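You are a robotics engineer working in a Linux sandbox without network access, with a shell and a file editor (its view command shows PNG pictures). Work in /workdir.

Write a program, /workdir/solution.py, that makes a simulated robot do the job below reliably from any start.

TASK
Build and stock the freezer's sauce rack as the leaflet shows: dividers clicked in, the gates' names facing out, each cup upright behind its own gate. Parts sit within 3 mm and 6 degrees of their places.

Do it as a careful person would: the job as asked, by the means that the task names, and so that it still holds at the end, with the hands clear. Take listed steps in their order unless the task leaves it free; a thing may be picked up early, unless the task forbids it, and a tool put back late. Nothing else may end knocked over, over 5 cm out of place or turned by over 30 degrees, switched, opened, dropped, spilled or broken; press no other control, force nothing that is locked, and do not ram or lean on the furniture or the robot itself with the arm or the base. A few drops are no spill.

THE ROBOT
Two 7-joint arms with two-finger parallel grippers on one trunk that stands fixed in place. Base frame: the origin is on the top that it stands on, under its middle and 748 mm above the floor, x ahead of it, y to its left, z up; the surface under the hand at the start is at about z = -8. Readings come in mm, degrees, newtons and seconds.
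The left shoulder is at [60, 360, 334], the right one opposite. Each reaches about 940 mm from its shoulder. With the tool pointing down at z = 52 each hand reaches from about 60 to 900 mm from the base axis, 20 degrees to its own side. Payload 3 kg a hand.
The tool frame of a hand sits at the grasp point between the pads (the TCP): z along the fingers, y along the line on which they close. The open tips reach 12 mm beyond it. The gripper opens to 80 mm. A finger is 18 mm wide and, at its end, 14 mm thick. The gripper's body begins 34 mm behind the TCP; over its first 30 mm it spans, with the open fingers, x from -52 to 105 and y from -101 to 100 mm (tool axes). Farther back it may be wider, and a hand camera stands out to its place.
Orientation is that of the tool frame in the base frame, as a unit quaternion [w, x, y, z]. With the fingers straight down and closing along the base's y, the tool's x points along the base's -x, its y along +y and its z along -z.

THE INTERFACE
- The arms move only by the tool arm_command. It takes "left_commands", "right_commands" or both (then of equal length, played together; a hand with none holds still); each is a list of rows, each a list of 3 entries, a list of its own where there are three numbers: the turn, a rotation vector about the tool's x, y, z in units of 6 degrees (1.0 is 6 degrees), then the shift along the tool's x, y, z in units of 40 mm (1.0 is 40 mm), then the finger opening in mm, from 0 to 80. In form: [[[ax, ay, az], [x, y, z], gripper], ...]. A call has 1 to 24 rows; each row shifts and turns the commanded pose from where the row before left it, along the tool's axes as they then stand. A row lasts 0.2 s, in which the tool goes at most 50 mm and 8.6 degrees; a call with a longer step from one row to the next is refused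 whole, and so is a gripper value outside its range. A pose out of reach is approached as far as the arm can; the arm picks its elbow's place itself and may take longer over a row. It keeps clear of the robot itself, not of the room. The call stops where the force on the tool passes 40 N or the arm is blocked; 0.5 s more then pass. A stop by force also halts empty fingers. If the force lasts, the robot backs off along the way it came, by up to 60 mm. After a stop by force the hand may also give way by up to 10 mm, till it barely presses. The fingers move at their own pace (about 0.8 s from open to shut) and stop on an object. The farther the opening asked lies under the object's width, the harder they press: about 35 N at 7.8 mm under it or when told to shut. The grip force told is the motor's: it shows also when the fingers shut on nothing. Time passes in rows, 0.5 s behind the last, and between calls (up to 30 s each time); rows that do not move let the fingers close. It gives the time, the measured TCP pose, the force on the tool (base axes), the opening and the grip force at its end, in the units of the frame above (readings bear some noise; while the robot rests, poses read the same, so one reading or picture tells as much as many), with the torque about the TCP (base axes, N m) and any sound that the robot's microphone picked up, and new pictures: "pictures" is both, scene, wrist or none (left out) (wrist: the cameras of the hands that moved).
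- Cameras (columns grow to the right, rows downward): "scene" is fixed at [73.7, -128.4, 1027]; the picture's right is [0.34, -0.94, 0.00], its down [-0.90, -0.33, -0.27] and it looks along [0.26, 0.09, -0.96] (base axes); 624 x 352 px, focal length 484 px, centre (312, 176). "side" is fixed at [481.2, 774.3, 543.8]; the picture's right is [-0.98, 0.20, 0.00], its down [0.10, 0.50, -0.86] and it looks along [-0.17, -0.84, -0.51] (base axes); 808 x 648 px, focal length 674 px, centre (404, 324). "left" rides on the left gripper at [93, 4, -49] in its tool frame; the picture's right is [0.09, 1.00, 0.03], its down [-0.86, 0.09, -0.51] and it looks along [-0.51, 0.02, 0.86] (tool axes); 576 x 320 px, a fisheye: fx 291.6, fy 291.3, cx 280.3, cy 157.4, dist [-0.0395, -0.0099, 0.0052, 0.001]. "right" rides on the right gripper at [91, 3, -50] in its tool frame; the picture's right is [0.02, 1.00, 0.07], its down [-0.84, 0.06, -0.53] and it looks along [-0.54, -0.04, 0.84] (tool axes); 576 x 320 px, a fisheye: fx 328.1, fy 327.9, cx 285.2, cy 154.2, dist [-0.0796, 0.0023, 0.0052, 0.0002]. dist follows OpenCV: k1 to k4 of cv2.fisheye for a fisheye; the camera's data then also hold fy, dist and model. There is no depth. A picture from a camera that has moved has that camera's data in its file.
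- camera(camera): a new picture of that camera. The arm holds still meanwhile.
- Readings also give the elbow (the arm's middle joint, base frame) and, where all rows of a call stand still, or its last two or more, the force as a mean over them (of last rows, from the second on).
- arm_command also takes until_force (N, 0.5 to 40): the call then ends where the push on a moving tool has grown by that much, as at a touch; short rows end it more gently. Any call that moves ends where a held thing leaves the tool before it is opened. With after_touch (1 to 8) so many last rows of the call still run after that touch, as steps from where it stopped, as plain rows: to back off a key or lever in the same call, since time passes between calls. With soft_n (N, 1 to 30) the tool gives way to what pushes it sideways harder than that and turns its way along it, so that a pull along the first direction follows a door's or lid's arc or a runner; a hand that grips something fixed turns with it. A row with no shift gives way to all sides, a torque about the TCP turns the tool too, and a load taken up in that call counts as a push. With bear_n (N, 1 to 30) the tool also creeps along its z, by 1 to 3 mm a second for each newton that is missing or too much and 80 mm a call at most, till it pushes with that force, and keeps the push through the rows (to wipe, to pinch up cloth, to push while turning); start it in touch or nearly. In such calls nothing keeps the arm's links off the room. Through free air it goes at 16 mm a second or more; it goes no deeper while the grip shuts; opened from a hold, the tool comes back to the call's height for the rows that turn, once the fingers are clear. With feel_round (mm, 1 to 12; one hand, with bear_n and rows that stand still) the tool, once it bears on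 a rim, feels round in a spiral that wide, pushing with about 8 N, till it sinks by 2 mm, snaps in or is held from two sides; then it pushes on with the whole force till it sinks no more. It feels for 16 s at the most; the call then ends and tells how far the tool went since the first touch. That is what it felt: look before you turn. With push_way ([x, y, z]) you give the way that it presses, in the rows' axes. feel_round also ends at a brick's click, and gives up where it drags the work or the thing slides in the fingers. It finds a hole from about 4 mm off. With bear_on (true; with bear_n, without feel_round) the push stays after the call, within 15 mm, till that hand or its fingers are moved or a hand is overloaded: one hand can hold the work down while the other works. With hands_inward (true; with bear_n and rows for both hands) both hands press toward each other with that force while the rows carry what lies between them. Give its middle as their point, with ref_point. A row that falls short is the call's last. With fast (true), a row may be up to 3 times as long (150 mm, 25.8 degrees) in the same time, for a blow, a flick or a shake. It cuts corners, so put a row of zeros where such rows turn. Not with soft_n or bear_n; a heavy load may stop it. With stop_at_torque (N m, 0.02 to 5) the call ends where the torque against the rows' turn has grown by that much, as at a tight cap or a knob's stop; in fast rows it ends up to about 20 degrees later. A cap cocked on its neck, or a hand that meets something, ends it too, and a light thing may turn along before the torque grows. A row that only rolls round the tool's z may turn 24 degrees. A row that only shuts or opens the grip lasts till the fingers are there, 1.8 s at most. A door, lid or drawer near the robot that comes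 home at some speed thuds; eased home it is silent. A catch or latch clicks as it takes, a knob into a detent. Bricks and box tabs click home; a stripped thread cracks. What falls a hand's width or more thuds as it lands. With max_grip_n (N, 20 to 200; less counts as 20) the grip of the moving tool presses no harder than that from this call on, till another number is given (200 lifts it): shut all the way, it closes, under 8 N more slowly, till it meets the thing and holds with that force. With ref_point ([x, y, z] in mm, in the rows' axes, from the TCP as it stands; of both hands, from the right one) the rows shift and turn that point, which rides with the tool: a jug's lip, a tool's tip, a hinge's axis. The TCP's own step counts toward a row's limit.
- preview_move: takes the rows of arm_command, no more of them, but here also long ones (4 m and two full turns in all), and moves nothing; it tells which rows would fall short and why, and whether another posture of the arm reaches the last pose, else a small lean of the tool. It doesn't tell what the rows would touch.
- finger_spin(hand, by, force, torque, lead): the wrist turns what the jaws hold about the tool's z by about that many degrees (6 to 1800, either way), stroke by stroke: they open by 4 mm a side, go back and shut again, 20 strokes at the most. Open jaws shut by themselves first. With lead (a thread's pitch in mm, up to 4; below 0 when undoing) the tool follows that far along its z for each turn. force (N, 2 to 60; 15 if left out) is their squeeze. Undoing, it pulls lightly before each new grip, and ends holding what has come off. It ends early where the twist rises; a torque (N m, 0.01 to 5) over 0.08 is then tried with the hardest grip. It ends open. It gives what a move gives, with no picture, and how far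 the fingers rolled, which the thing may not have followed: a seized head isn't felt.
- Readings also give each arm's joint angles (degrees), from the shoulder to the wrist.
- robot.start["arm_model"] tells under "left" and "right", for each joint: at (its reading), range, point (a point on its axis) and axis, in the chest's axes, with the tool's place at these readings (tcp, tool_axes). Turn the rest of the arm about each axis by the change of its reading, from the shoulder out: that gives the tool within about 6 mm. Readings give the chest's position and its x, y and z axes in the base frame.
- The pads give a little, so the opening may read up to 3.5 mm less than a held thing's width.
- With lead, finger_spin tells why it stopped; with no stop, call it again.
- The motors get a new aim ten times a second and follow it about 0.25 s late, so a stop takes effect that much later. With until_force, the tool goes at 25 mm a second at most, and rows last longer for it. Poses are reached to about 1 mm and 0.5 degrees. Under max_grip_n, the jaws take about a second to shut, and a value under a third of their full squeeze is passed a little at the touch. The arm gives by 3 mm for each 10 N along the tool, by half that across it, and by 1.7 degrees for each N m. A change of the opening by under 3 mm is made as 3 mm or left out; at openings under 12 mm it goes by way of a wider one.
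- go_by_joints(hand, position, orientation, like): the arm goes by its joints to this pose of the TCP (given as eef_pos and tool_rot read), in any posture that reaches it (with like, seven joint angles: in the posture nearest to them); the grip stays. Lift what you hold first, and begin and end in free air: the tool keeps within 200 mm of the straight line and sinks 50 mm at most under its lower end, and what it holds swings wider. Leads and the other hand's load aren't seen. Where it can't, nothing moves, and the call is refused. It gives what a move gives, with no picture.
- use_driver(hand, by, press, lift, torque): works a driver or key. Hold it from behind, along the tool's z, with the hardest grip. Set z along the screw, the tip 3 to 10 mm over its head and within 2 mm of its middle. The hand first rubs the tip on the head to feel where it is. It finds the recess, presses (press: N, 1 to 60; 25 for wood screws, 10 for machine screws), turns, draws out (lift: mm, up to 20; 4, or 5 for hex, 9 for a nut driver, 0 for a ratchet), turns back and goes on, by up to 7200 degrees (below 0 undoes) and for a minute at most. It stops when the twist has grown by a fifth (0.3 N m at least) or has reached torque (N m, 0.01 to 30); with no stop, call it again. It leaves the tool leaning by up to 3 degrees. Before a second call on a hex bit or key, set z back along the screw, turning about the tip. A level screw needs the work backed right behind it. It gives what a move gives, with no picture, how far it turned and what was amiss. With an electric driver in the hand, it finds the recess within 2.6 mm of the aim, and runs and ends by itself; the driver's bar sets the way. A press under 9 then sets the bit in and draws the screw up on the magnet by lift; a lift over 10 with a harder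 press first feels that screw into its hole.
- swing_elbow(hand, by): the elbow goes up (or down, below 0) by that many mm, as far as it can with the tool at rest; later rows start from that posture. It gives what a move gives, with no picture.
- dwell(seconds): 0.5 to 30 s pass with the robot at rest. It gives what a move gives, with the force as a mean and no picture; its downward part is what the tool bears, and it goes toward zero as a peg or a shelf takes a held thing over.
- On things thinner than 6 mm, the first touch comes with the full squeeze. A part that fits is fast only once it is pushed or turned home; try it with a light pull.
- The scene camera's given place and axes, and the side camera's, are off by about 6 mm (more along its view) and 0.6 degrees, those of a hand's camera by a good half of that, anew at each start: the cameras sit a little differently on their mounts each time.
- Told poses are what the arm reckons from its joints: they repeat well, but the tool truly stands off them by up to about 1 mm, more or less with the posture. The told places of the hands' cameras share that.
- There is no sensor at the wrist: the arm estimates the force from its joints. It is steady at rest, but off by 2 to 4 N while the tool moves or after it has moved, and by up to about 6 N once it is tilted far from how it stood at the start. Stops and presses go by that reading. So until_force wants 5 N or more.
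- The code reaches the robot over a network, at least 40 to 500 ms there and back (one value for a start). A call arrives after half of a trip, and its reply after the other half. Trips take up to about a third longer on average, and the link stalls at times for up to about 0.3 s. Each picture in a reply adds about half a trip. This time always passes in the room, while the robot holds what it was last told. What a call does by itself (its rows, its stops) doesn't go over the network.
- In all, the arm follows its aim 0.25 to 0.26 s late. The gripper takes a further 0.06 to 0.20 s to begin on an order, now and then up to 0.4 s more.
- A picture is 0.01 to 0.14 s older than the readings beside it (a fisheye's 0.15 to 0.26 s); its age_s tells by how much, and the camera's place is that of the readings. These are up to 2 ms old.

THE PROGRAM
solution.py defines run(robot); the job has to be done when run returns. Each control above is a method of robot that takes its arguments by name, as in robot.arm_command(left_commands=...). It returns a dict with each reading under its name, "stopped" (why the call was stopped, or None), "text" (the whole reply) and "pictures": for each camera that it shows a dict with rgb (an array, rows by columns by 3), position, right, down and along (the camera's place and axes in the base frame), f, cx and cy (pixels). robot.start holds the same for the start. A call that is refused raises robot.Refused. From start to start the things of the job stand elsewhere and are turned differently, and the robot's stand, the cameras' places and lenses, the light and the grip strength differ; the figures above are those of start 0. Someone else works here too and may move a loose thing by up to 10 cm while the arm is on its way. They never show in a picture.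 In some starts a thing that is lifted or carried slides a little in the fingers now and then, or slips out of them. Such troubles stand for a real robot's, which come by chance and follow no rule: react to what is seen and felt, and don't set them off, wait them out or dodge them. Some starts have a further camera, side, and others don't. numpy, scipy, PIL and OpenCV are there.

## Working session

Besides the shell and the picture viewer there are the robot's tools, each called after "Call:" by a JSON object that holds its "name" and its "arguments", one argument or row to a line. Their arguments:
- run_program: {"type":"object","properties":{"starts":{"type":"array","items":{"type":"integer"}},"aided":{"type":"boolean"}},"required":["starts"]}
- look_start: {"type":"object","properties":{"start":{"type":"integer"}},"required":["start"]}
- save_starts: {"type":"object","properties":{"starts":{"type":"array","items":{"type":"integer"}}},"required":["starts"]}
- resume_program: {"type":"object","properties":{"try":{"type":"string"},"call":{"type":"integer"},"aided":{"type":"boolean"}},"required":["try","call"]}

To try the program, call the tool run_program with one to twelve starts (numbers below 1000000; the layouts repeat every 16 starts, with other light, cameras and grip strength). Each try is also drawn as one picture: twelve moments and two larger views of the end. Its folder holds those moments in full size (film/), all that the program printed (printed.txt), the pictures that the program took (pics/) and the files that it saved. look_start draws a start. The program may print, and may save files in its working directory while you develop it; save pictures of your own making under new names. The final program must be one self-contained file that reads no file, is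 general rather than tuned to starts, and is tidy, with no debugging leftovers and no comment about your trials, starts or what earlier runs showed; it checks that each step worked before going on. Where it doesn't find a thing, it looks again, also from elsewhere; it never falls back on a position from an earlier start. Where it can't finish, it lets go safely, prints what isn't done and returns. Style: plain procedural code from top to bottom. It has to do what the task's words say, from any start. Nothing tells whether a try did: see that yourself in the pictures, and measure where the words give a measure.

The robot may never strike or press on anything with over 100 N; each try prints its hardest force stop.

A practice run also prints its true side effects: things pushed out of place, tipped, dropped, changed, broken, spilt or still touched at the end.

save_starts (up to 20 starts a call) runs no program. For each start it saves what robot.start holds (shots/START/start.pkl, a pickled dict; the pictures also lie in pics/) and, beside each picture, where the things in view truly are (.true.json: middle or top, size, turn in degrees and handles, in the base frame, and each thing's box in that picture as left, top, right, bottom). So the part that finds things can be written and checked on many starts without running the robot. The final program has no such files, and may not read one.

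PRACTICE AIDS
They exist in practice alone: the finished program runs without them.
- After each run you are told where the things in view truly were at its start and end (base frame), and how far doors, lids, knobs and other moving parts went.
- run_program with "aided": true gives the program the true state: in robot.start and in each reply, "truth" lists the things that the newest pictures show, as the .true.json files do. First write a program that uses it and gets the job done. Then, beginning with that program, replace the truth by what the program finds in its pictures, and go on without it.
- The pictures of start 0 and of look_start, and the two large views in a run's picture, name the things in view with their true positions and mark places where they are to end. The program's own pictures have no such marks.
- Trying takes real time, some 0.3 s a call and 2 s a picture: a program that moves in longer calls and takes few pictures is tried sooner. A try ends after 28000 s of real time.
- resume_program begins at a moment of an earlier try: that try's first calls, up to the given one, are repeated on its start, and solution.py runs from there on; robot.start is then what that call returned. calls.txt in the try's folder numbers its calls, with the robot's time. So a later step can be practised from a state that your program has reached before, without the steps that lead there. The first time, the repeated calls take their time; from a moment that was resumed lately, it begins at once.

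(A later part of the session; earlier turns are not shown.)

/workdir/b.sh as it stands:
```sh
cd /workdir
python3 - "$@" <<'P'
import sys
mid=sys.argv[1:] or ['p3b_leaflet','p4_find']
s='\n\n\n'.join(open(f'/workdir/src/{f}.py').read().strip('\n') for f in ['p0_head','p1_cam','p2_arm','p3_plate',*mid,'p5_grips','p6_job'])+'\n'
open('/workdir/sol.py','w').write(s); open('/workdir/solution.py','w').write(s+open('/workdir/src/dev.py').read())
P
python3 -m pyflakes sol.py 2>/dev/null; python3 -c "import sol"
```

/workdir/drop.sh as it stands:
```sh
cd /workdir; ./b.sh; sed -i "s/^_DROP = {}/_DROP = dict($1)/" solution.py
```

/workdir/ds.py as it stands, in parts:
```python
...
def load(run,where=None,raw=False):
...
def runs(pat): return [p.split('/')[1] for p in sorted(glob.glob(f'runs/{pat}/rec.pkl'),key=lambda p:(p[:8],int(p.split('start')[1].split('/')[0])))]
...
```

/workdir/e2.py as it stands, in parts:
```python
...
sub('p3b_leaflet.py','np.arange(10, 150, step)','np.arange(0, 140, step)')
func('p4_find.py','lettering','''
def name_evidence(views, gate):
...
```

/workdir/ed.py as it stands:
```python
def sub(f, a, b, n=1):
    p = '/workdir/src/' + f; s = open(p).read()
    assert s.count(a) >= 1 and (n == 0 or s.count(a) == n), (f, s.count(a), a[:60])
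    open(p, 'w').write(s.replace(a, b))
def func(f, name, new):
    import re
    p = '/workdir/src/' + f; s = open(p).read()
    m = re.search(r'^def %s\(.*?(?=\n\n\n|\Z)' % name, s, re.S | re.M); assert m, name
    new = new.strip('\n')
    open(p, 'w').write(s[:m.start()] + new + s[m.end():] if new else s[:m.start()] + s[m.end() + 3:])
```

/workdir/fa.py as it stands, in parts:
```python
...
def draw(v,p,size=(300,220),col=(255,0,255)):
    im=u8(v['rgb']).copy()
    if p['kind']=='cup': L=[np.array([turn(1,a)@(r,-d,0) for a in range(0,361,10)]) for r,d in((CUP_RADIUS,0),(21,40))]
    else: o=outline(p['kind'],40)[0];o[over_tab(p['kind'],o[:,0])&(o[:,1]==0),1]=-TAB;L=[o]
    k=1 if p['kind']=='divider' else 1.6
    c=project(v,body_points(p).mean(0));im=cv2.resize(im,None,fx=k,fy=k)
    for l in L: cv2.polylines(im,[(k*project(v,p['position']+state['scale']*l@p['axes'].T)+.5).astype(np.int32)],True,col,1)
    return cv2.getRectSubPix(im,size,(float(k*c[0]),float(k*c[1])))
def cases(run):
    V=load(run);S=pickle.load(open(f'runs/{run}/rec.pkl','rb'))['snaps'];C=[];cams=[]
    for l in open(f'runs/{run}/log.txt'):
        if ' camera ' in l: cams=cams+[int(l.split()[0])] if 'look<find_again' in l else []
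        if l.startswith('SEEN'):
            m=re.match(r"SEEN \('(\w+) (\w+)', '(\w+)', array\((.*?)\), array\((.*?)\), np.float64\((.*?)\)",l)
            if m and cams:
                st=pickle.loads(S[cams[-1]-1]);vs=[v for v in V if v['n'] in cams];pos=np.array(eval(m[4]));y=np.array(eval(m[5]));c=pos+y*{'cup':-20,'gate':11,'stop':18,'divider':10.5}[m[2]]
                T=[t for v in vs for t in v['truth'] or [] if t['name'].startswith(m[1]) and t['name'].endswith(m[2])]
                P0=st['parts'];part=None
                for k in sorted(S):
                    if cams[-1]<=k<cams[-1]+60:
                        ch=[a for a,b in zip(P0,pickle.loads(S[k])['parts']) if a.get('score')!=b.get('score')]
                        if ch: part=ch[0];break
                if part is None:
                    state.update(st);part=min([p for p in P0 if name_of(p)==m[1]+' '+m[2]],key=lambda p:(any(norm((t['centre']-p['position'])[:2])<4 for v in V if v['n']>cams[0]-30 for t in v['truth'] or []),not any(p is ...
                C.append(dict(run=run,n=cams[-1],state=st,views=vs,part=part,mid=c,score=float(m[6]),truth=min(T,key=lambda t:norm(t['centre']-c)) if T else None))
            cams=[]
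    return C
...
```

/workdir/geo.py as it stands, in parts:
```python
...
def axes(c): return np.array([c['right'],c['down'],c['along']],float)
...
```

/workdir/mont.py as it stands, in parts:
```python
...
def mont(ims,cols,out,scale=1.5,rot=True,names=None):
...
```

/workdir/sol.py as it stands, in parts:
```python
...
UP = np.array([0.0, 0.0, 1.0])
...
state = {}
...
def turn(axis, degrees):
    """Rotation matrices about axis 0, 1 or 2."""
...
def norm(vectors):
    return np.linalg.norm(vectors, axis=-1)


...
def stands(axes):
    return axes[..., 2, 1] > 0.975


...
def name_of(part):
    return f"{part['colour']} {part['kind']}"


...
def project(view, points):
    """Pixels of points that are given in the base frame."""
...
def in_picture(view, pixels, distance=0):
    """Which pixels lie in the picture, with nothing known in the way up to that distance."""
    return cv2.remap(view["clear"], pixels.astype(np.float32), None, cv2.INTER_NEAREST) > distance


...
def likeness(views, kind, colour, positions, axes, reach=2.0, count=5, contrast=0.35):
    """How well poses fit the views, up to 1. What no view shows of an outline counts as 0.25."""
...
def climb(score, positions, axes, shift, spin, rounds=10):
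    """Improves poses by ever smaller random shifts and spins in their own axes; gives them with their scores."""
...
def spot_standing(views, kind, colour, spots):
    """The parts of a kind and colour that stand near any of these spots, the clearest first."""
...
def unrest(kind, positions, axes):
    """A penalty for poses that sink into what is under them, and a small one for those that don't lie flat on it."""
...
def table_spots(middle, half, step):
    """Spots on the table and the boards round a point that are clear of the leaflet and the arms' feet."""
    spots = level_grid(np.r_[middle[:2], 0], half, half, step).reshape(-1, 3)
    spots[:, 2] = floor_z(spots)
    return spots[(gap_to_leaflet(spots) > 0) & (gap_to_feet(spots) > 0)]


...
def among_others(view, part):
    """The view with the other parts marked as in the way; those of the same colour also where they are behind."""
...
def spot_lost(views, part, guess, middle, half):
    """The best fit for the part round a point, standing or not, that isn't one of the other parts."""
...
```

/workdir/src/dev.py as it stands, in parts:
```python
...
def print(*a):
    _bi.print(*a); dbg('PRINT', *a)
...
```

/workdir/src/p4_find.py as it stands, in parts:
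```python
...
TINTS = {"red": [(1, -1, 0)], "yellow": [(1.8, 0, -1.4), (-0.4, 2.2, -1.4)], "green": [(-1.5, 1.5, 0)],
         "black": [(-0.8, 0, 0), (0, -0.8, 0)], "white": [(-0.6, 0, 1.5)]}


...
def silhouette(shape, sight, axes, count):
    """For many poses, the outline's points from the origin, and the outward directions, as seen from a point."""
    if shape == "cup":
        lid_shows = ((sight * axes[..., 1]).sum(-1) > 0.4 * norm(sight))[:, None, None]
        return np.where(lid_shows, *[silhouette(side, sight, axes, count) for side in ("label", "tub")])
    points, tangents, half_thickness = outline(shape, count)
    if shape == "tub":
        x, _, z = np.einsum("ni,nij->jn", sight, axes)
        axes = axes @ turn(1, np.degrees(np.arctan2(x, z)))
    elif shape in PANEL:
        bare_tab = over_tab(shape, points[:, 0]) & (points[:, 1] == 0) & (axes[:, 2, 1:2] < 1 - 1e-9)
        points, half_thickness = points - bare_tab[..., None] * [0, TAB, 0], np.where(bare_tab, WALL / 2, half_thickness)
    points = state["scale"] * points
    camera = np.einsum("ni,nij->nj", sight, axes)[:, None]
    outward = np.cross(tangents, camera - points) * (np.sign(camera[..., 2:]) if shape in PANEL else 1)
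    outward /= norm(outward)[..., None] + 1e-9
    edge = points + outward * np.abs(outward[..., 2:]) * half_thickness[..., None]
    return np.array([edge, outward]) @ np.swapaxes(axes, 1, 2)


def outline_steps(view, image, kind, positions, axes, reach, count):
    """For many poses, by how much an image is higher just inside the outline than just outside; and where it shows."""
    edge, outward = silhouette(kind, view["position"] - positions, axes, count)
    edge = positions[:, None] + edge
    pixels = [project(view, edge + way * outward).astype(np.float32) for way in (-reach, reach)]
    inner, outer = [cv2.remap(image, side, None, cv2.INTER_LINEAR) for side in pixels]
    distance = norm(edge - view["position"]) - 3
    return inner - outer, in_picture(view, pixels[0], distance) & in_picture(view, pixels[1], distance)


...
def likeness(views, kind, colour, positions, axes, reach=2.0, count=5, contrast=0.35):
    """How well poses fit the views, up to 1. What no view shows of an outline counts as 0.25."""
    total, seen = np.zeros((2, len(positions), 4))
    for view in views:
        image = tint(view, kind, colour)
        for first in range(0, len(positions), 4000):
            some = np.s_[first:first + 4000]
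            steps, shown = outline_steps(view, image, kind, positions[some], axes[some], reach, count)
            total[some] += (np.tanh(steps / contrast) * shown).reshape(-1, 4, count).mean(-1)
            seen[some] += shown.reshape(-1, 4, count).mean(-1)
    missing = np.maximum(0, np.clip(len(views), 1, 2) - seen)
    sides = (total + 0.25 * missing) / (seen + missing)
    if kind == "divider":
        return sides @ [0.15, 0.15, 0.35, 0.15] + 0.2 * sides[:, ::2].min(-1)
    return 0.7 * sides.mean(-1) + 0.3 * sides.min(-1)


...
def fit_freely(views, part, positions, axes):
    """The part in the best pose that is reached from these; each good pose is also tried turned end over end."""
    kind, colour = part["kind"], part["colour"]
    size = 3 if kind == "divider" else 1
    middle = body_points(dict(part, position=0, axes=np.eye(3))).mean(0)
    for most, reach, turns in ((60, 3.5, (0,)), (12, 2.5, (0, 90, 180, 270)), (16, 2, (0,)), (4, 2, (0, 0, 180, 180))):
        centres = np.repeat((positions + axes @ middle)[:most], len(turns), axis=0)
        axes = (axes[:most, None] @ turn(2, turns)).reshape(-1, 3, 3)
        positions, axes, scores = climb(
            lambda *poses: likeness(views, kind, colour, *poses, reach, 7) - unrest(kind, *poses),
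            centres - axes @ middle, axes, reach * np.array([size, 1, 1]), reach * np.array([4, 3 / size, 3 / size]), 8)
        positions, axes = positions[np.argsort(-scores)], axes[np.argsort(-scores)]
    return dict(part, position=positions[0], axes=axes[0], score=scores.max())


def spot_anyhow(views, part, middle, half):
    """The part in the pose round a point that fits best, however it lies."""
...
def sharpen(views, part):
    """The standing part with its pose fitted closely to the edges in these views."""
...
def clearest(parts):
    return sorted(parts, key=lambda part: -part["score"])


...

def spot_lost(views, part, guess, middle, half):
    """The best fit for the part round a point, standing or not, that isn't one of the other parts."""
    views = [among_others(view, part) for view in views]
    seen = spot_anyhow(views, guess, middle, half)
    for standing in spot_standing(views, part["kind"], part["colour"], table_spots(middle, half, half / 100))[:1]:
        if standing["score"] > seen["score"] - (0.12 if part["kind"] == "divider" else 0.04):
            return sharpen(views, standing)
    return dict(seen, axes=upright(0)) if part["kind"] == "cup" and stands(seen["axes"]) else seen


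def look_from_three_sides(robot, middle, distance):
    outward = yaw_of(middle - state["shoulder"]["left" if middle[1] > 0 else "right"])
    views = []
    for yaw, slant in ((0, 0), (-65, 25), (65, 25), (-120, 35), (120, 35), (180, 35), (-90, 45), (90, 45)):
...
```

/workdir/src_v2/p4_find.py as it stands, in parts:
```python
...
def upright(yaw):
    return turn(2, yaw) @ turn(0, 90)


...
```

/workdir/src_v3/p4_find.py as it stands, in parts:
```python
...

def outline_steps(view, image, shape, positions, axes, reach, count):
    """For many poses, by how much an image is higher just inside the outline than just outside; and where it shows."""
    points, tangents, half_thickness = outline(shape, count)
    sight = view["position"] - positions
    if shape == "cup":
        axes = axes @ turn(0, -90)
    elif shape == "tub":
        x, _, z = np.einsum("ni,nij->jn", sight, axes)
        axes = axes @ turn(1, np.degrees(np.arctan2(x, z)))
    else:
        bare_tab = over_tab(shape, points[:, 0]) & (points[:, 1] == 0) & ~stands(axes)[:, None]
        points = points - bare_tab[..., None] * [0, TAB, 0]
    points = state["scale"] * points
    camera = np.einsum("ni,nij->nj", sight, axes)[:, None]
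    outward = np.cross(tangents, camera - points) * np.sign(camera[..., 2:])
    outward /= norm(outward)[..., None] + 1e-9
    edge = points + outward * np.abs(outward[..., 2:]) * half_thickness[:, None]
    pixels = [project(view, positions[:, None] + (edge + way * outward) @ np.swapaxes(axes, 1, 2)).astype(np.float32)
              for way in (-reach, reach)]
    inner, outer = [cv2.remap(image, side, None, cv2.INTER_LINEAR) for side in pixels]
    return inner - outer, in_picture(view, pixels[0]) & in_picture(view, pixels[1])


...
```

```bash
cd /workdir && cat > t25.py <<'E'
# fallen cups offline
from fa import *
import os,time
from multiprocessing import Pool
cv2.setNumThreads(1)
def build():
    C=[]
    for run in runs('020*'):
        V={v['n']:v for v in load(run)};S=pickle.load(open(f'runs/{run}/rec.pkl','rb'))['snaps']
        for l in open(f'runs/{run}/log.txt'):
            m=re.match(r'CUPCASE (\w+) (\d+) (\[.*?\]) (\[.*?\]) (\d+)',l)
            if m:
                ns=eval(m[3]);st=pickle.loads(S[ns[-1]-1]);C.append(dict(name=run[9:]+m[1][0],state=st,part=st['parts'][int(m[2])],far=[V[n] for n in ns[:3]],near=[V[n] for n in ns[3:]],centre=np.array(eval(m[4])),tilt=int(m[5])))
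    for run,ns in (('015_start18',[(601,610)]),('015_start22',[(850,861)]),('015_start25',[(597,606)]),('016_start20',[(712,725),(813,822)]),('016_start23',[(1046,1059),(1215,1224)])):
        D={c['n']:c for c in cases(run)}
        for a,b in ns: c=D[b];C.append(dict(name=run[9:]+c['part']['colour'][0]+str(b),state=c['state'],part=c['part'],far=D[a]['views'],near=c['views'],centre=np.array(c['truth']['centre']),tilt=c['truth']['tilt']))
    return C
def one(i):
    c=C[i];state.clear();state.update(c['state']);part=c['part'];g=dict(part,position=part['position']+[500,0,0]);s='';mid=c['centre']+[30,-30,0]
    for vs,half in((c['far'],160),(c['near'],45)):
        g=spot_lost(vs,part,g,mid,half);cen=g['position']-20*g['axes'][:,1];e=norm(cen-c['centre']);mid=c['centre']+[5,5,0]
        dt=np.degrees(np.arccos(np.clip(g['axes'][2,1],-1,1)))-c['tilt'];s+=f" {g['score']:.2f}/{e:.0f}/{dt:.0f}"
    return f"{c['name']}:{c['tilt']}{s}"+('!!' if e>3.5 or abs(dt)>9 else ''),[draw(v,g,(200,200)) for v in (c['near']*2)[:3]]
C=sorted(build(),key=lambda c:c['part']['colour'])
if len(sys.argv)>1: C=[c for c in C if c['part']['colour'][0] in sys.argv[1]]
with Pool(2) as p: R=p.map(one,range(len(C)))
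print(' | '.join(r[0] for r in R));mont([i for r in R for i in r[1]],9,'v/a.png',.9,names=[c['name'] for c in C for _ in range(3)])
E
time OMP_NUM_THREADS=1 python3 t25.py y
```

```text
16y:81 0.77/1/1 0.82/1/-1 | 18y:180 0.37/2/-180 0.50/1/-1 | 21y:180 0.63/2/-3 0.68/1/-2 | 23y:180 0.80/1/-1 0.80/1/-0 | 25y:0 0.75/1/0 0.84/1/0 | 29y:80 0.36/174/58 0.73/1/3
real	0m47.972s
user	1m29.610s
sys	0m1.631s
```

View /workdir/v/a.png

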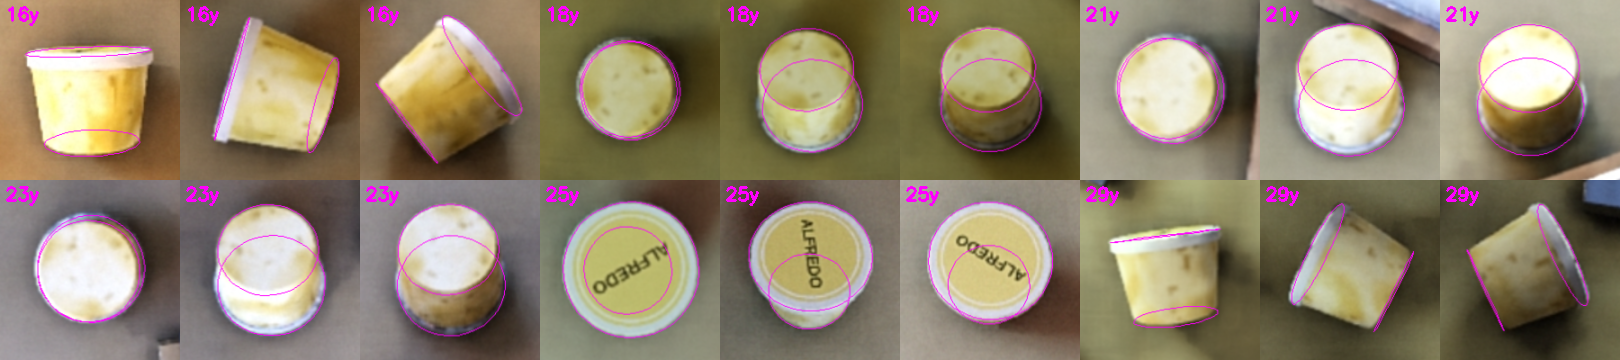

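```bash
cd /workdir && python3 - <<'E'
from ed import *
f='p4_find.py'
sub(f,'''         "black": [(-0.8, 0, 0), (0, -0.8, 0)], "white": [(-0.6, 0, 1.5)]}
''','''         "black": [(-0.8, 0, 0), (0, -0.8, 0)], "white": [(-0.6, 0, 1.5)],
         "cream": [(0, 2.2, -0.8)], "olive": [(-1.4, 1.8, -0.8)]}
TUB_COLOUR = {"yellow cup": "cream", "green cup": "olive"}
''')
sub(f,'''    kind, colour = part["kind"], part["colour"]
''','''    kind, colour = part["kind"], TUB_COLOUR.get(name_of(part), part["colour"])
''',2)
E
./b.sh; OMP_NUM_THREADS=1 python3 t25.py
```

```text
16g:180 0.95/2/-1 0.96/1/-1 | 18g:180 0.84/2/-1 0.86/1/-0 | 21g:81 0.95/1/-3 0.97/1/-1 | 23g:180 0.92/4/-1 0.91/1/-1 | 25g:180 0.91/1/-4 0.92/1/-0 | 29g:0 0.96/3/0 0.94/1/0 | 22g861:64 0.83/4/4 0.91/1/-1 | 20g725:81 0.93/2/0 0.96/1/-1 | 20g822:80 0.96/1/0 0.97/1/0 | 23g1059:81 0.94/1/-3 0.88/1/3 | 23g1224:80 0.93/2/-1 0.93/1/0 | 16r:81 0.86/1/0 0.83/2/-4 | 18r:180 0.84/2/-2 0.87/1/-0 | 21r:0 0.95/152/0 0.97/0/0 | 23r:0 0.98/1/0 1.00/1/0 | 25r:81 0.85/1/1 0.89/1/1 | 29r:81 0.76/1/1 0.89/1/0 | 18r610:180 0.76/3/-5 0.81/2/-2 | 25r606:81 0.77/1/-1 0.88/1/-0 | 16y:81 0.76/1/2 0.78/1/1 | 18y:180 0.85/3/-0 0.88/1/-0 | 21y:180 0.82/3/-6 0.80/2/-180!! | 23y:180 0.86/3/-2 0.88/1/-2 | 25y:0 0.75/1/0 0.84/1/0 | 29y:80 0.73/1/1 0.75/0/1
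```

```bash
cd /workdir && cat > t26.py <<'E'
exec(open('t25.py').read().split('with Pool')[0])
def two(i):
    c=C[i];state.clear();state.update(c['state']);part=c['part'];V=[among_others(v,part) for v in c['near']]
    st=spot_standing(V,'cup',part['colour'],table_spots(c['centre'],45,.45))[0]
    up=dict(part,position=c['centre']-20*UP,axes=turn(0,-90))
    col=TUB_COLOUR.get(name_of(part),part['colour'])
    s=climb(lambda *p:likeness(V,'cup',col,*p,2,7)-unrest('cup',*p),up['position'][None],up['axes'][None],2,4)[2][0]
    return f"{c['name']}:{c['tilt']} label {st['score']:.2f} upside {s:.2f}"
C=[c for c in C if c['tilt'] in(0,180)]
for run,n in (('016_start19',720),('016_start19',761),('017_start32',348),('016_start26',814)):
    c={c['n']:c for c in cases(run)}[n];C.append(dict(name=run[9:]+'y',state=c['state'],part=c['part'],near=c['views'],centre=np.array(c['truth']['centre']),tilt=0))
with Pool(2) as p: print(' | '.join(p.map(two,range(len(C)))))
E
OMP_NUM_THREADS=1 python3 t26.py
```

```text
Traceback (most recent call last):
  File "/workdir/t26.py", line 11, in <module>
    c={c['n']:c for c in cases(run)}[n];C.append(dict(name=run[9:]+'y',state=c['state'],part=c['part'],near=c['views'],centre=np.array(c['truth']['centre']),tilt=0))
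      ~~~~~~~~~~~~~~~~~~~~~~~~~~~~~~^^^
KeyError: 348
```

```bash
cd /workdir && sed -i "s/if 'look<find_again' in l else/if 'look<find_again' in l or 'sides<find_again' in l else/" fa.py && OMP_NUM_THREADS=1 python3 t26.py
```

```text
16g:180 label 0.60 upside 0.96 | 18g:180 label 0.46 upside 0.85 | 23g:180 label 0.63 upside 0.91 | 25g:180 label 0.50 upside 0.92 | 29g:0 label 0.95 upside 0.71 | 18r:180 label 0.77 upside 0.86 | 21r:0 label 0.97 upside 0.69 | 23r:0 label 1.00 upside 0.81 | 18r610:180 label 0.62 upside 0.81 | 18y:180 label 0.39 upside 0.87 | 21y:180 label 0.54 upside 0.78 | 23y:180 label 0.62 upside 0.86 | 25y:0 label 0.84 upside 0.61 | 19y:0 label 0.94 upside 0.73 | 19y:0 label 0.94 upside 0.74 | 32y:0 label 0.94 upside 0.72 | 26y:0 label 0.88 upside 0.64
```

```bash
cd /workdir && python3 - <<'E'
from ed import *
f='p4_find.py'
sub(f,'TUB_COLOUR = {"yellow cup": "cream", "green cup": "olive"}','TUB_COLOUR = {"red": "red", "yellow": "cream", "green": "olive"}')
sub(f,'TUB_COLOUR.get(name_of(part), part["colour"])','part["colour"]',2)
sub(f,'''    if shape == "cup":
        lid_shows = ((sight * axes[..., 1]).sum(-1) > 0.4 * norm(sight))[:, None, None]
        return np.where(lid_shows, *[silhouette(side, sight, axes, count) for side in ("label", "tub")])
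''','')
func(f,'outline_steps','''
def outline_steps(view, image, shape, positions, axes, reach, count):
    """For many poses, by how much an image is higher just inside the outline than just outside; and where it shows."""
    edge, outward = silhouette(shape, view["position"] - positions, axes, count)
    edge = positions[:, None] + edge
    pixels = [project(view, edge + way * outward).astype(np.float32) for way in (-reach, reach)]
    inner, outer = [cv2.remap(image, side, None, cv2.INTER_LINEAR) for side in pixels]
    distance = norm(edge - view["position"]) - 3
    return inner - outer, in_picture(view, pixels[0], distance) & in_picture(view, pixels[1], distance)
''')
func(f,'tint','''
def tint(view, shape, colour):
    """How strongly each pixel has the colour; for a gate, with its lettering filled in."""
    if (shape, colour) not in view["tints"]:
        image = (np.log(view["rgb"] + 12) @ np.float32(TINTS[colour]).T).min(-1)
        if shape == "gate":
            image = cv2.morphologyEx(image, cv2.MORPH_CLOSE, np.ones((7, 7)))
        view["tints"][shape, colour] = image
    return view["tints"][shape, colour]


def aspects(kind, colour, sight, axes):
    """The shapes and colours that a part shows, each with the indices of the poses in which it does."""
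    if kind != "cup":
        return [(kind, colour, np.arange(len(axes)))]
    lid_shows = (sight * axes[..., 1]).sum(-1) > 0.4 * norm(sight)
    return [("label", colour, np.flatnonzero(lid_shows)), ("tub", TUB_COLOUR[colour], np.flatnonzero(~lid_shows))]
''')
sub(f,'''        image = tint(view, kind, colour)
        for first in range(0, len(positions), 4000):
            some = np.s_[first:first + 4000]
            steps, shown = outline_steps(view, image, kind, positions[some], axes[some], reach, count)
            total[some] += (np.tanh(steps / contrast) * shown).reshape(-1, 4, count).mean(-1)
            seen[some] += shown.reshape(-1, 4, count).mean(-1)
''','''        for shape, shade, poses in aspects(kind, colour, view["position"] - positions, axes):
            for first in range(0, len(poses), 4000):
                some, image = poses[first:first + 4000], tint(view, shape, shade)
                steps, shown = outline_steps(view, image, shape, positions[some], axes[some], reach, count)
                total[some] += (np.tanh(steps / contrast) * shown).reshape(-1, 4, count).mean(-1)
                seen[some] += shown.reshape(-1, 4, count).mean(-1)
''')
sub(f,'''        image = tint(view, kind, colour)
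        image = np.maximum''','''        image = tint(view, "tub", TUB_COLOUR[colour]) if kind == "cup" else tint(view, kind, colour)
        image = np.maximum''')
func(f,'spot_lost','''
def spot_lost(views, part, guess, middle, half):
    """The best fit for the part round a point, standing or not, that isn't one of the other parts."""
    views = [among_others(view, part) for view in views]
    seen = spot_anyhow(views, guess, middle, half)
    standing = spot_standing(views, part["kind"], part["colour"], table_spots(middle, half, half / 100))
    for fit in standing:
        # Less is enough to show that the part still stands where it stood.
        fit["score"] += 0.1 * (stands(part["axes"]) and norm(fit["position"] - part["position"]) < 4)
    if clearest(standing)[0]["score"] > seen["score"] - (0.12 if part["kind"] == "divider" else 0.04):
        return sharpen(views, clearest(standing)[0])
    return dict(seen, axes=upright(0)) if part["kind"] == "cup" and stands(seen["axes"]) else seen
''')
E
./b.sh; OMP_NUM_THREADS=1 python3 t25.py
```

```text
16g:180 0.95/2/-1 0.96/1/-1 | 18g:180 0.84/1/-1 0.86/1/-0 | 21g:81 0.95/1/-3 0.97/1/-1 | 23g:180 0.92/3/-1 0.91/1/-1 | 25g:180 0.91/1/-4 0.92/1/-0 | 29g:0 0.89/2/0 0.94/1/0 | 22g861:64 0.83/4/4 0.92/2/-1 | 20g725:81 0.93/2/-1 0.96/1/-1 | 20g822:80 0.96/1/-0 0.97/1/0 | 23g1059:81 0.94/1/-3 0.91/3/-5 | 23g1224:80 0.93/2/-1 0.93/1/-0 | 16r:81 0.86/1/0 0.83/2/-4 | 18r:180 0.84/2/-2 0.87/1/-0 | 21r:0 0.95/152/0 0.97/0/0 | 23r:0 0.98/1/0 1.00/1/0 | 25r:81 0.85/1/1 0.89/1/1 | 29r:81 0.76/1/1 0.89/1/0 | 18r610:180 0.76/3/-5 0.81/2/-2 | 25r606:81 0.77/1/-1 0.88/1/-0 | 16y:81 0.76/1/1 0.78/1/1 | 18y:180 0.85/3/-0 0.87/1/-0 | 21y:180 0.82/3/-6 0.80/2/-2 | 23y:180 0.86/3/-2 0.88/1/-2 | 25y:0 0.75/1/0 0.84/1/0 | 29y:80 0.73/1/1 0.74/1/0
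```

```bash
cd /workdir && ./drop.sh "divider=.3,gate=.35,stop=.35,cup=.35" && awk 'length>120{print FILENAME": "FNR": "length}' src/p*.py
```

```text
src/p3_plate.py: 118: 130
src/p4_find.py: 41: 121
src/p4_find.py: 200: 123
src/p4_find.py: 281: 123
src/p4_find.py: 299: 122
src/p5_grips.py: 206: 121
src/p6_job.py: 251: 124
src/p6_job.py: 269: 164
src/p6_job.py: 289: 124
```

Call:
{"name": "run_program", "arguments": {
  "starts": [43,44,45,46,47,48,49,51],
  "aided": true
}}

```text
start 43: the program ran to its end; ended at 946 s after 480 calls; force stops 0; side effects: none; picture: runs/021_start43/film.png
truly, at the start (base frame, mm): red marinara gate middle [423.0, -191.0, 15.0], turned 123.0 degrees; black back stop middle [457.0, -346.0, 22.0], turned 119.0 degrees; red marinara cup middle [251.0, -281.0, 10.0], turned -71.0 degrees; red marinara cup middle [301.0, -203.0, 10.0], turned -92.0 degrees; red marinara cup middle [260.0, -407.0, 10.0], turned -66.0 degrees; yellow alfredo gate middle [416.0, -284.0, 15.0], turned -58.0 degrees; black back stop middle [463.0, -253.0, 22.0], turned -57.0 degrees; yellow alfredo cup middle [172.0, -118.0, 10.0], turned -112.0 degrees; green pesto gate middle [376.0, -221.0, 15.0], turned -57.0 degrees; black back stop middle [503.0, -316.0, 22.0], turned -57.0 degrees; green pesto cup middle [356.0, -424.0, 10.0], turned -103.0 degrees; green pesto cup middle [318.0, -332.0, 10.0], turned -85.0 degrees; white divider middle [296.0, 315.0, 14.0], turned 70.0 degrees; white divider middle [282.0, 275.0, 14.0], turned 70.0 degrees; white divider middle [268.0, 234.0, 14.0], turned 70.0 degrees; white divider middle [253.0, 194.0, 14.0], turned 70.0 degrees
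truly, at the end (base frame, mm): red marinara gate middle [218.0, 15.0, 14.0], turned -84.0 degrees; black back stop middle [457.0, -346.0, 22.0], turned 119.0 degrees; red marinara cup middle [251.0, -281.0, 10.0], turned -71.0 degrees; red marinara cup middle [296.0, -209.0, 10.0], turned -88.0 degrees; red marinara cup middle [260.0, -407.0, 10.0], turned -66.0 degrees; yellow alfredo gate middle [325.0, -171.0, -6.0], turned 133.0 degrees; black back stop middle [464.0, -254.0, 22.0], turned -57.0 degrees; yellow alfredo cup middle [172.0, -118.0, 10.0], turned -112.0 degrees; green pesto gate middle [232.0, -106.0, 14.0], turned -84.0 degrees; black back stop middle [504.0, -316.0, 22.0], turned -57.0 degrees; green pesto cup middle [356.0, -424.0, 10.0], turned -103.0 degrees; green pesto cup middle [318.0, -332.0, 10.0], turned -85.0 degrees; white divider middle [305.0, 55.0, 14.0], turned 96.0 degrees; white divider middle [312.0, -5.0, 14.0], turned 96.0 degrees; white divider middle [318.0, -66.0, 14.0], turned 96.0 degrees; white divider middle [325.0, -127.0, 14.0], turned 96.0 degrees
Not done: a gate is out of reach. Not in the rack: yellow gate, black stop, black stop, black stop, yellow cup, red cup, red cup, red cup, green cup, green cup.

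start 44: the program ran to its end; ended at 2321 s after 1337 calls; force stops 0; side effects: none; picture: runs/021_start44/film.png
truly, at the start (base frame, mm): red marinara gate middle [451.0, -243.0, 22.0], turned 104.0 degrees; black back stop middle [524.0, -303.0, 29.0], turned 106.0 degrees; red marinara cup middle [185.0, -329.0, 17.0], turned -62.0 degrees; red marinara cup middle [160.0, -121.0, 17.0], turned -109.0 degrees; red marinara cup middle [280.0, -392.0, 17.0], turned -46.0 degrees; yellow alfredo gate middle [487.0, -156.0, 22.0], turned 101.0 degrees; black back stop middle [469.0, -317.0, 29.0], turned 104.0 degrees; yellow alfredo cup middle [324.0, -162.0, 17.0], turned -81.0 degrees; green pesto gate middle [506.0, -229.0, 22.0], turned -73.0 degrees; black back stop middle [432.0, -169.0, 29.0], turned 104.0 degrees; green pesto cup middle [251.0, -239.0, 17.0], turned -105.0 degrees; green pesto cup middle [340.0, -261.0, 17.0], turned -60.0 degrees; white divider middle [360.0, 359.0, 21.0], turned 55.0 degrees; white divider middle [335.0, 323.0, 21.0], turned 55.0 degrees; white divider middle [310.0, 288.0, 21.0], turned 55.0 degrees; white divider middle [285.0, 252.0, 21.0], turned 55.0 degrees
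truly, at the end (base frame, mm): red marinara gate middle [242.0, 59.0, 21.0], turned -81.0 degrees; black back stop middle [377.0, -47.0, 29.0], turned 99.0 degrees; red marinara cup middle [380.0, 80.0, 30.0], turned -48.0 degrees; red marinara cup middle [273.0, 63.0, 30.0], turned -100.0 degrees; red marinara cup middle [327.0, 73.0, 30.0], turned -12.0 degrees; yellow alfredo gate middle [252.0, -3.0, 21.0], turned -81.0 degrees; black back stop middle [312.0, 6.0, 29.0], turned -81.0 degrees; yellow alfredo cup middle [281.0, 2.0, 30.0], turned -12.0 degrees; green pesto gate middle [262.0, -65.0, 21.0], turned -81.0 degrees; black back stop middle [411.0, 86.0, 29.0], turned 99.0 degrees; green pesto cup middle [291.0, -60.0, 30.0], turned -119.0 degrees; green pesto cup middle [346.0, -52.0, 30.0], turned -25.0 degrees; white divider middle [329.0, 105.0, 21.0], turned 99.0 degrees; white divider middle [339.0, 43.0, 21.0], turned 99.0 degrees; white divider middle [349.0, -19.0, 21.0], turned 99.0 degrees; white divider middle [359.0, -81.0, 21.0], turned 99.0 degrees

start 45: the program ran to its end; ended at 1625 s after 976 calls; force stops 0; side effects: none; picture: runs/021_start45/film.png
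truly, at the start (base frame, mm): red marinara gate middle [533.0, -256.0, 24.0], turned -73.0 degrees; black back stop middle [453.0, -198.0, 32.0], turned 107.0 degrees; red marinara cup middle [357.0, -162.0, 19.0], turned 115.0 degrees; red marinara cup middle [129.0, -168.0, 19.0], turned -101.0 degrees; red marinara cup middle [421.0, -363.0, 19.0], turned -67.0 degrees; yellow alfredo gate middle [557.0, -332.0, 24.0], turned 107.0 degrees; black back stop middle [476.0, -274.0, 32.0], turned -73.0 degrees; yellow alfredo cup middle [305.0, -416.0, 19.0], turned -82.0 degrees; green pesto gate middle [510.0, -180.0, 24.0], turned -76.0 degrees; black back stop middle [500.0, -350.0, 32.0], turned 110.0 degrees; green pesto cup middle [178.0, -307.0, 19.0], turned 140.0 degrees; green pesto cup middle [368.0, -277.0, 19.0], turned -83.0 degrees; white divider middle [301.0, 356.0, 24.0], turned 98.0 degrees; white divider middle [308.0, 311.0, 24.0], turned 98.0 degrees; white divider middle [314.0, 265.0, 24.0], turned 98.0 degrees; white divider middle [321.0, 220.0, 24.0], turned 98.0 degrees
truly, at the end (base frame, mm): red marinara gate middle [205.0, 41.0, 24.0], turned -75.0 degrees; black back stop middle [378.0, 88.0, 31.0], turned 105.0 degrees; red marinara cup middle [236.0, 50.0, 33.0], turned 151.0 degrees; red marinara cup middle [292.0, 65.0, 33.0], turned -103.0 degrees; red marinara cup middle [347.0, 79.0, 33.0], turned -39.0 degrees; yellow alfredo gate middle [222.0, -23.0, 24.0], turned -75.0 degrees; black back stop middle [283.0, -6.0, 31.0], turned 105.0 degrees; yellow alfredo cup middle [253.0, -14.0, 33.0], turned -161.0 degrees; green pesto gate middle [239.0, -85.0, 24.0], turned -75.0 degrees; black back stop middle [356.0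, -54.0, 31.0], turned 105.0 degrees; green pesto cup middle [326.0, -62.0, 33.0], turned 35.0 degrees; green pesto cup middle [270.0, -78.0, 33.0], turned -47.0 degrees; white divider middle [291.0, 98.0, 23.0], turned 105.0 degrees; white divider middle [308.0, 34.0, 23.0], turned 105.0 degrees; white divider middle [324.0, -29.0, 23.0], turned 105.0 degrees; white divider middle [341.0, -93.0, 23.0], turned 105.0 degrees

start 46: the program ran to its end; ended at 2186 s after 1217 calls; force stops 2, the hardest at 40 N; side effects: none; picture: runs/021_start46/film.png
truly, at the start (base frame, mm): red marinara gate middle [450.0, -195.0, 18.0], turned 86.0 degrees; black back stop middle [445.0, -274.0, 25.0], turned 86.0 degrees; red marinara cup middle [348.0, -402.0, 13.0], turned -85.0 degrees; red marinara cup middle [232.0, -384.0, 13.0], turned -158.0 degrees; red marinara cup middle [206.0, -290.0, 13.0], turned -93.0 degrees; yellow alfredo gate middle [440.0, -353.0, 18.0], turned 86.0 degrees; black back stop middle [504.0, -278.0, 25.0], turned 86.0 degrees; yellow alfredo cup middle [298.0, -236.0, 13.0], turned -73.0 degrees; green pesto gate middle [509.0, -198.0, 18.0], turned 86.0 degrees; black back stop middle [499.0, -357.0, 25.0], turned 86.0 degrees; green pesto cup middle [366.0, -310.0, 13.0], turned -98.0 degrees; green pesto cup middle [376.0, -229.0, 13.0], turned -96.0 degrees; white divider middle [308.0, 323.0, 17.0], turned 93.0 degrees; white divider middle [311.0, 277.0, 17.0], turned 93.0 degrees; white divider middle [313.0, 232.0, 17.0], turned 93.0 degrees; white divider middle [315.0, 186.0, 17.0], turned 93.0 degrees
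truly, at the end (base frame, mm): red marinara gate middle [266.0, 21.0, 17.0], turned -81.0 degrees; black back stop middle [442.0, 51.0, 25.0], turned 100.0 degrees; red marinara cup middle [355.0, 36.0, 27.0], turned -62.0 degrees; red marinara cup middle [411.0, 46.0, 27.0], turned -144.0 degrees; red marinara cup middle [298.0, 26.0, 27.0], turned -60.0 degrees; yellow alfredo gate middle [277.0, -43.0, 17.0], turned -79.0 degrees; black back stop middle [340.0, -32.0, 25.0], turned -80.0 degrees; yellow alfredo cup middle [310.0, -38.0, 27.0], turned -146.0 degrees; green pesto gate middle [289.0, -107.0, 17.0], turned -80.0 degrees; black back stop middle [408.0, -87.0, 25.0], turned 100.0 degrees; green pesto cup middle [377.0, -93.0, 27.0], turned 23.0 degrees; green pesto cup middle [321.0, -102.0, 27.0], turned -15.0 degrees; white divider middle [367.0, 6.0, 17.0], turned 100.0 degrees; white divider middle [378.0, -59.0, 17.0], turned 100.0 degrees; white divider middle [356.0, 70.0, 17.0], turned 100.0 degrees; white divider middle [389.0, -123.0, 17.0], turned -80.0 degrees

start 47: the program ran to its end; ended at 1564 s after 848 calls; force stops 0; side effects: none; picture: runs/021_start47/film.png
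truly, at the start (base frame, mm): red marinara gate middle [456.0, -193.0, 23.0], turned -84.0 degrees; black back stop middle [463.0, -270.0, 31.0], turned 99.0 degrees; red marinara cup middle [345.0, -249.0, 18.0], turned 76.0 degrees; red marinara cup middle [390.0, -362.0, 18.0], turned 165.0 degrees; red marinara cup middle [315.0, -176.0, 18.0], turned -108.0 degrees; yellow alfredo gate middle [514.0, -187.0, 23.0], turned -84.0 degrees; black back stop middle [522.0, -265.0, 31.0], turned -84.0 degrees; yellow alfredo cup middle [241.0, -270.0, 18.0], turned 2.0 degrees; green pesto gate middle [529.0, -342.0, 23.0], turned -84.0 degrees; black back stop middle [471.0, -348.0, 31.0], turned 96.0 degrees; green pesto cup middle [245.0, -173.0, 18.0], turned -83.0 degrees; green pesto cup middle [219.0, -353.0, 18.0], turned -66.0 degrees; white divider middle [369.0, 389.0, 23.0], turned 101.0 degrees; white divider middle [377.0, 345.0, 23.0], turned 101.0 degrees; white divider middle [386.0, 300.0, 23.0], turned 101.0 degrees; white divider middle [394.0, 256.0, 23.0], turned 101.0 degrees
truly, at the end (base frame, mm): red marinara gate middle [242.0, 85.0, 23.0], turned -96.0 degrees; black back stop middle [417.0, 65.0, 30.0], turned 84.0 degrees; red marinara cup middle [330.0, 75.0, 32.0], turned 138.0 degrees; red marinara cup middle [384.0, 66.0, 32.0], turned -87.0 degrees; red marinara cup middle [273.0, 80.0, 32.0], turned 156.0 degrees; yellow alfredo gate middle [235.0, 21.0, 23.0], turned -96.0 degrees; black back stop middle [297.0, 14.0, 30.0], turned -97.0 degrees; yellow alfredo cup middle [265.0, 16.0, 32.0], turned 111.0 degrees; green pesto gate middle [228.0, -43.0, 23.0], turned -96.0 degrees; black back stop middle [346.0, -57.0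, 30.0], turned 84.0 degrees; green pesto cup middle [259.0, -48.0, 32.0], turned -72.0 degrees; green pesto cup middle [316.0, -54.0, 32.0], turned -108.0 degrees; white divider middle [341.0, 106.0, 22.0], turned 84.0 degrees; white divider middle [333.0, 42.0, 22.0], turned 84.0 degrees; white divider middle [326.0, -22.0, 22.0], turned 84.0 degrees; white divider middle [319.0, -86.0, 22.0], turned 83.0 degrees

start 48: the program ran to its end; ended at 1515 s after 731 calls; force stops 3, the hardest at 40 N; side effects: none; picture: runs/021_start48/film.png
truly, at the start (base frame, mm): red marinara gate middle [513.0, -260.0, 18.0], turned 101.0 degrees; black back stop middle [502.0, -182.0, 25.0], turned 98.0 degrees; red marinara cup middle [375.0, -282.0, 13.0], turned -88.0 degrees; red marinara cup middle [352.0, -171.0, 13.0], turned -93.0 degrees; red marinara cup middle [376.0, -367.0, 13.0], turned -75.0 degrees; yellow alfredo gate middle [444.0, -190.0, 18.0], turned -82.0 degrees; black back stop middle [455.0, -268.0, 25.0], turned -78.0 degrees; yellow alfredo cup middle [230.0, -278.0, 13.0], turned -10.0 degrees; green pesto gate middle [524.0, -338.0, 18.0], turned 98.0 degrees; black back stop middle [465.0, -346.0, 25.0], turned -82.0 degrees; green pesto cup middle [311.0, -407.0, 13.0], turned -111.0 degrees; green pesto cup middle [195.0, -156.0, 13.0], turned 93.0 degrees; white divider middle [316.0, 314.0, 17.0], turned 92.0 degrees; white divider middle [317.0, 269.0, 17.0], turned 92.0 degrees; white divider middle [319.0, 224.0, 17.0], turned 92.0 degrees; white divider middle [320.0, 178.0, 17.0], turned 91.0 degrees
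truly, at the end (base frame, mm): 
Not done: a divider is out of reach. Not in the rack: white divider, red gate, yellow gate, green gate, black stop, black stop, black stop, yellow cup, red cup, red cup, red cup, green cup, green cup.

start 49: the program ran to its end; ended at 1486 s after 739 calls; force stops 0; side effects: none; picture: runs/021_start49/film.png
truly, at the start (base frame, mm): red marinara gate middle [537.0, -186.0, 16.0], turned 94.0 degrees; black back stop middle [474.0, -113.0, 24.0], turned 94.0 degrees; red marinara cup middle [264.0, -251.0, 12.0], turned -65.0 degrees; red marinara cup middle [336.0, -342.0, 12.0], turned -37.0 degrees; red marinara cup middle [257.0, -160.0, 12.0], turned -99.0 degrees; yellow alfredo gate middle [485.0, -267.0, 16.0], turned -86.0 degrees; black back stop middle [479.0, -190.0, 24.0], turned 95.0 degrees; yellow alfredo cup middle [373.0, -234.0, 12.0], turned 87.0 degrees; green pesto gate middle [532.0, -109.0, 16.0], turned -83.0 degrees; black back stop middle [543.0, -262.0, 24.0], turned -86.0 degrees; green pesto cup middle [244.0, -354.0, 12.0], turned -21.0 degrees; green pesto cup middle [167.0, -58.0, 12.0], turned -91.0 degrees; white divider middle [331.0, 358.0, 16.0], turned 101.0 degrees; white divider middle [340.0, 314.0, 16.0], turned 101.0 degrees; white divider middle [348.0, 271.0, 16.0], turned 101.0 degrees; white divider middle [357.0, 227.0, 16.0], turned 101.0 degrees
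truly, at the end (base frame, mm): red marinara gate middle [240.0, 90.0, 16.0], turned -78.0 degrees; black back stop middle [410.0, 125.0, 23.0], turned 102.0 degrees; red marinara cup middle [325.0, 108.0, 25.0], turned -69.0 degrees; red marinara cup middle [380.0, 118.0, 25.0], turned -11.0 degrees; red marinara cup middle [271.0, 96.0, 25.0], turned -103.0 degrees; yellow alfredo gate middle [254.0, 27.0, 16.0], turned -78.0 degrees; black back stop middle [314.0, 40.0, 23.0], turned 102.0 degrees; yellow alfredo cup middle [284.0, 32.0, 25.0], turned 114.0 degrees; green pesto gate middle [267.0, -35.0, 16.0], turned -78.0 degrees; black back stop middle [382.0, -11.0, 23.0], turned -78.0 degrees; green pesto cup middle [352.0, -17.0, 25.0], turned -59.0 degrees; green pesto cup middle [298.0, -29.0, 25.0], turned -91.0 degrees; white divider middle [326.0, 140.0, 16.0], turned -78.0 degrees; white divider middle [339.0, 78.0, 16.0], turned 102.0 degrees; white divider middle [352.0, 15.0, 16.0], turned 102.0 degrees; white divider middle [365.0, -47.0, 16.0], turned 102.0 degrees

start 51: the program ran to its end; ended at 796 s after 383 calls; force stops 0; side effects: none; picture: runs/021_start51/film.png
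truly, at the start (base frame, mm): red marinara gate middle [433.0, -465.0, 16.0], turned 94.0 degrees; black back stop middle [364.0, -315.0, 23.0], turned -86.0 degrees; red marinara cup middle [198.0, -293.0, 11.0], turned -92.0 degrees; red marinara cup middle [154.0, -199.0, 11.0], turned -98.0 degrees; red marinara cup middle [193.0, -529.0, 11.0], turned -2.0 degrees; yellow alfredo gate middle [375.0, -469.0, 16.0], turned 94.0 degrees; black back stop middle [427.0, -388.0, 23.0], turned 94.0 degrees; yellow alfredo cup middle [278.0, -299.0, 11.0], turned -93.0 degrees; green pesto gate middle [370.0, -392.0, 16.0], turned 94.0 degrees; black back stop middle [422.0, -311.0, 23.0], turned -86.0 degrees; green pesto cup middle [252.0, -363.0, 11.0], turned -96.0 degrees; green pesto cup middle [256.0, -467.0, 11.0], turned 122.0 degrees; white divider middle [365.0, 248.0, 15.0], turned 104.0 degrees; white divider middle [376.0, 205.0, 15.0], turned 104.0 degrees; white divider middle [386.0, 162.0, 15.0], turned 104.0 degrees; white divider middle [396.0, 119.0, 15.0], turned 104.0 degrees
truly, at the end (base frame, mm): red marinara gate middle [504.0, -384.0, -5.0], turned 166.0 degrees; black back stop middle [364.0, -315.0, 23.0], turned -86.0 degrees; red marinara cup middle [198.0, -293.0, 11.0], turned -92.0 degrees; red marinara cup middle [154.0, -199.0, 11.0], turned -98.0 degrees; red marinara cup middle [193.0, -529.0, 11.0], turned -2.0 degrees; yellow alfredo gate middle [242.0, -78.0, 15.0], turned -106.0 degrees; black back stop middle [427.0, -388.0, 23.0], turned 94.0 degrees; yellow alfredo cup middle [278.0, -299.0, 11.0], turned -93.0 degrees; green pesto gate middle [224.0, -139.0, 15.0], turned -106.0 degrees; black back stop middle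 [422.0, -311.0, 23.0], turned -86.0 degrees; green pesto cup middle [252.0, -363.0, 11.0], turned -96.0 degrees; green pesto cup middle [256.0, -467.0, 11.0], turned 122.0 degrees; white divider middle [359.0, -13.0, 15.0], turned 74.0 degrees; white divider middle [341.0, -74.0, 15.0], turned 74.0 degrees; white divider middle [323.0, -135.0, 15.0], turned 74.0 degrees; white divider middle [306.0, -196.0, 15.0], turned 74.0 degrees
Not done: a gate is out of reach. Not in the rack: red gate, black stop, black stop, black stop, yellow cup, red cup, red cup, red cup, green cup, green cup.
```

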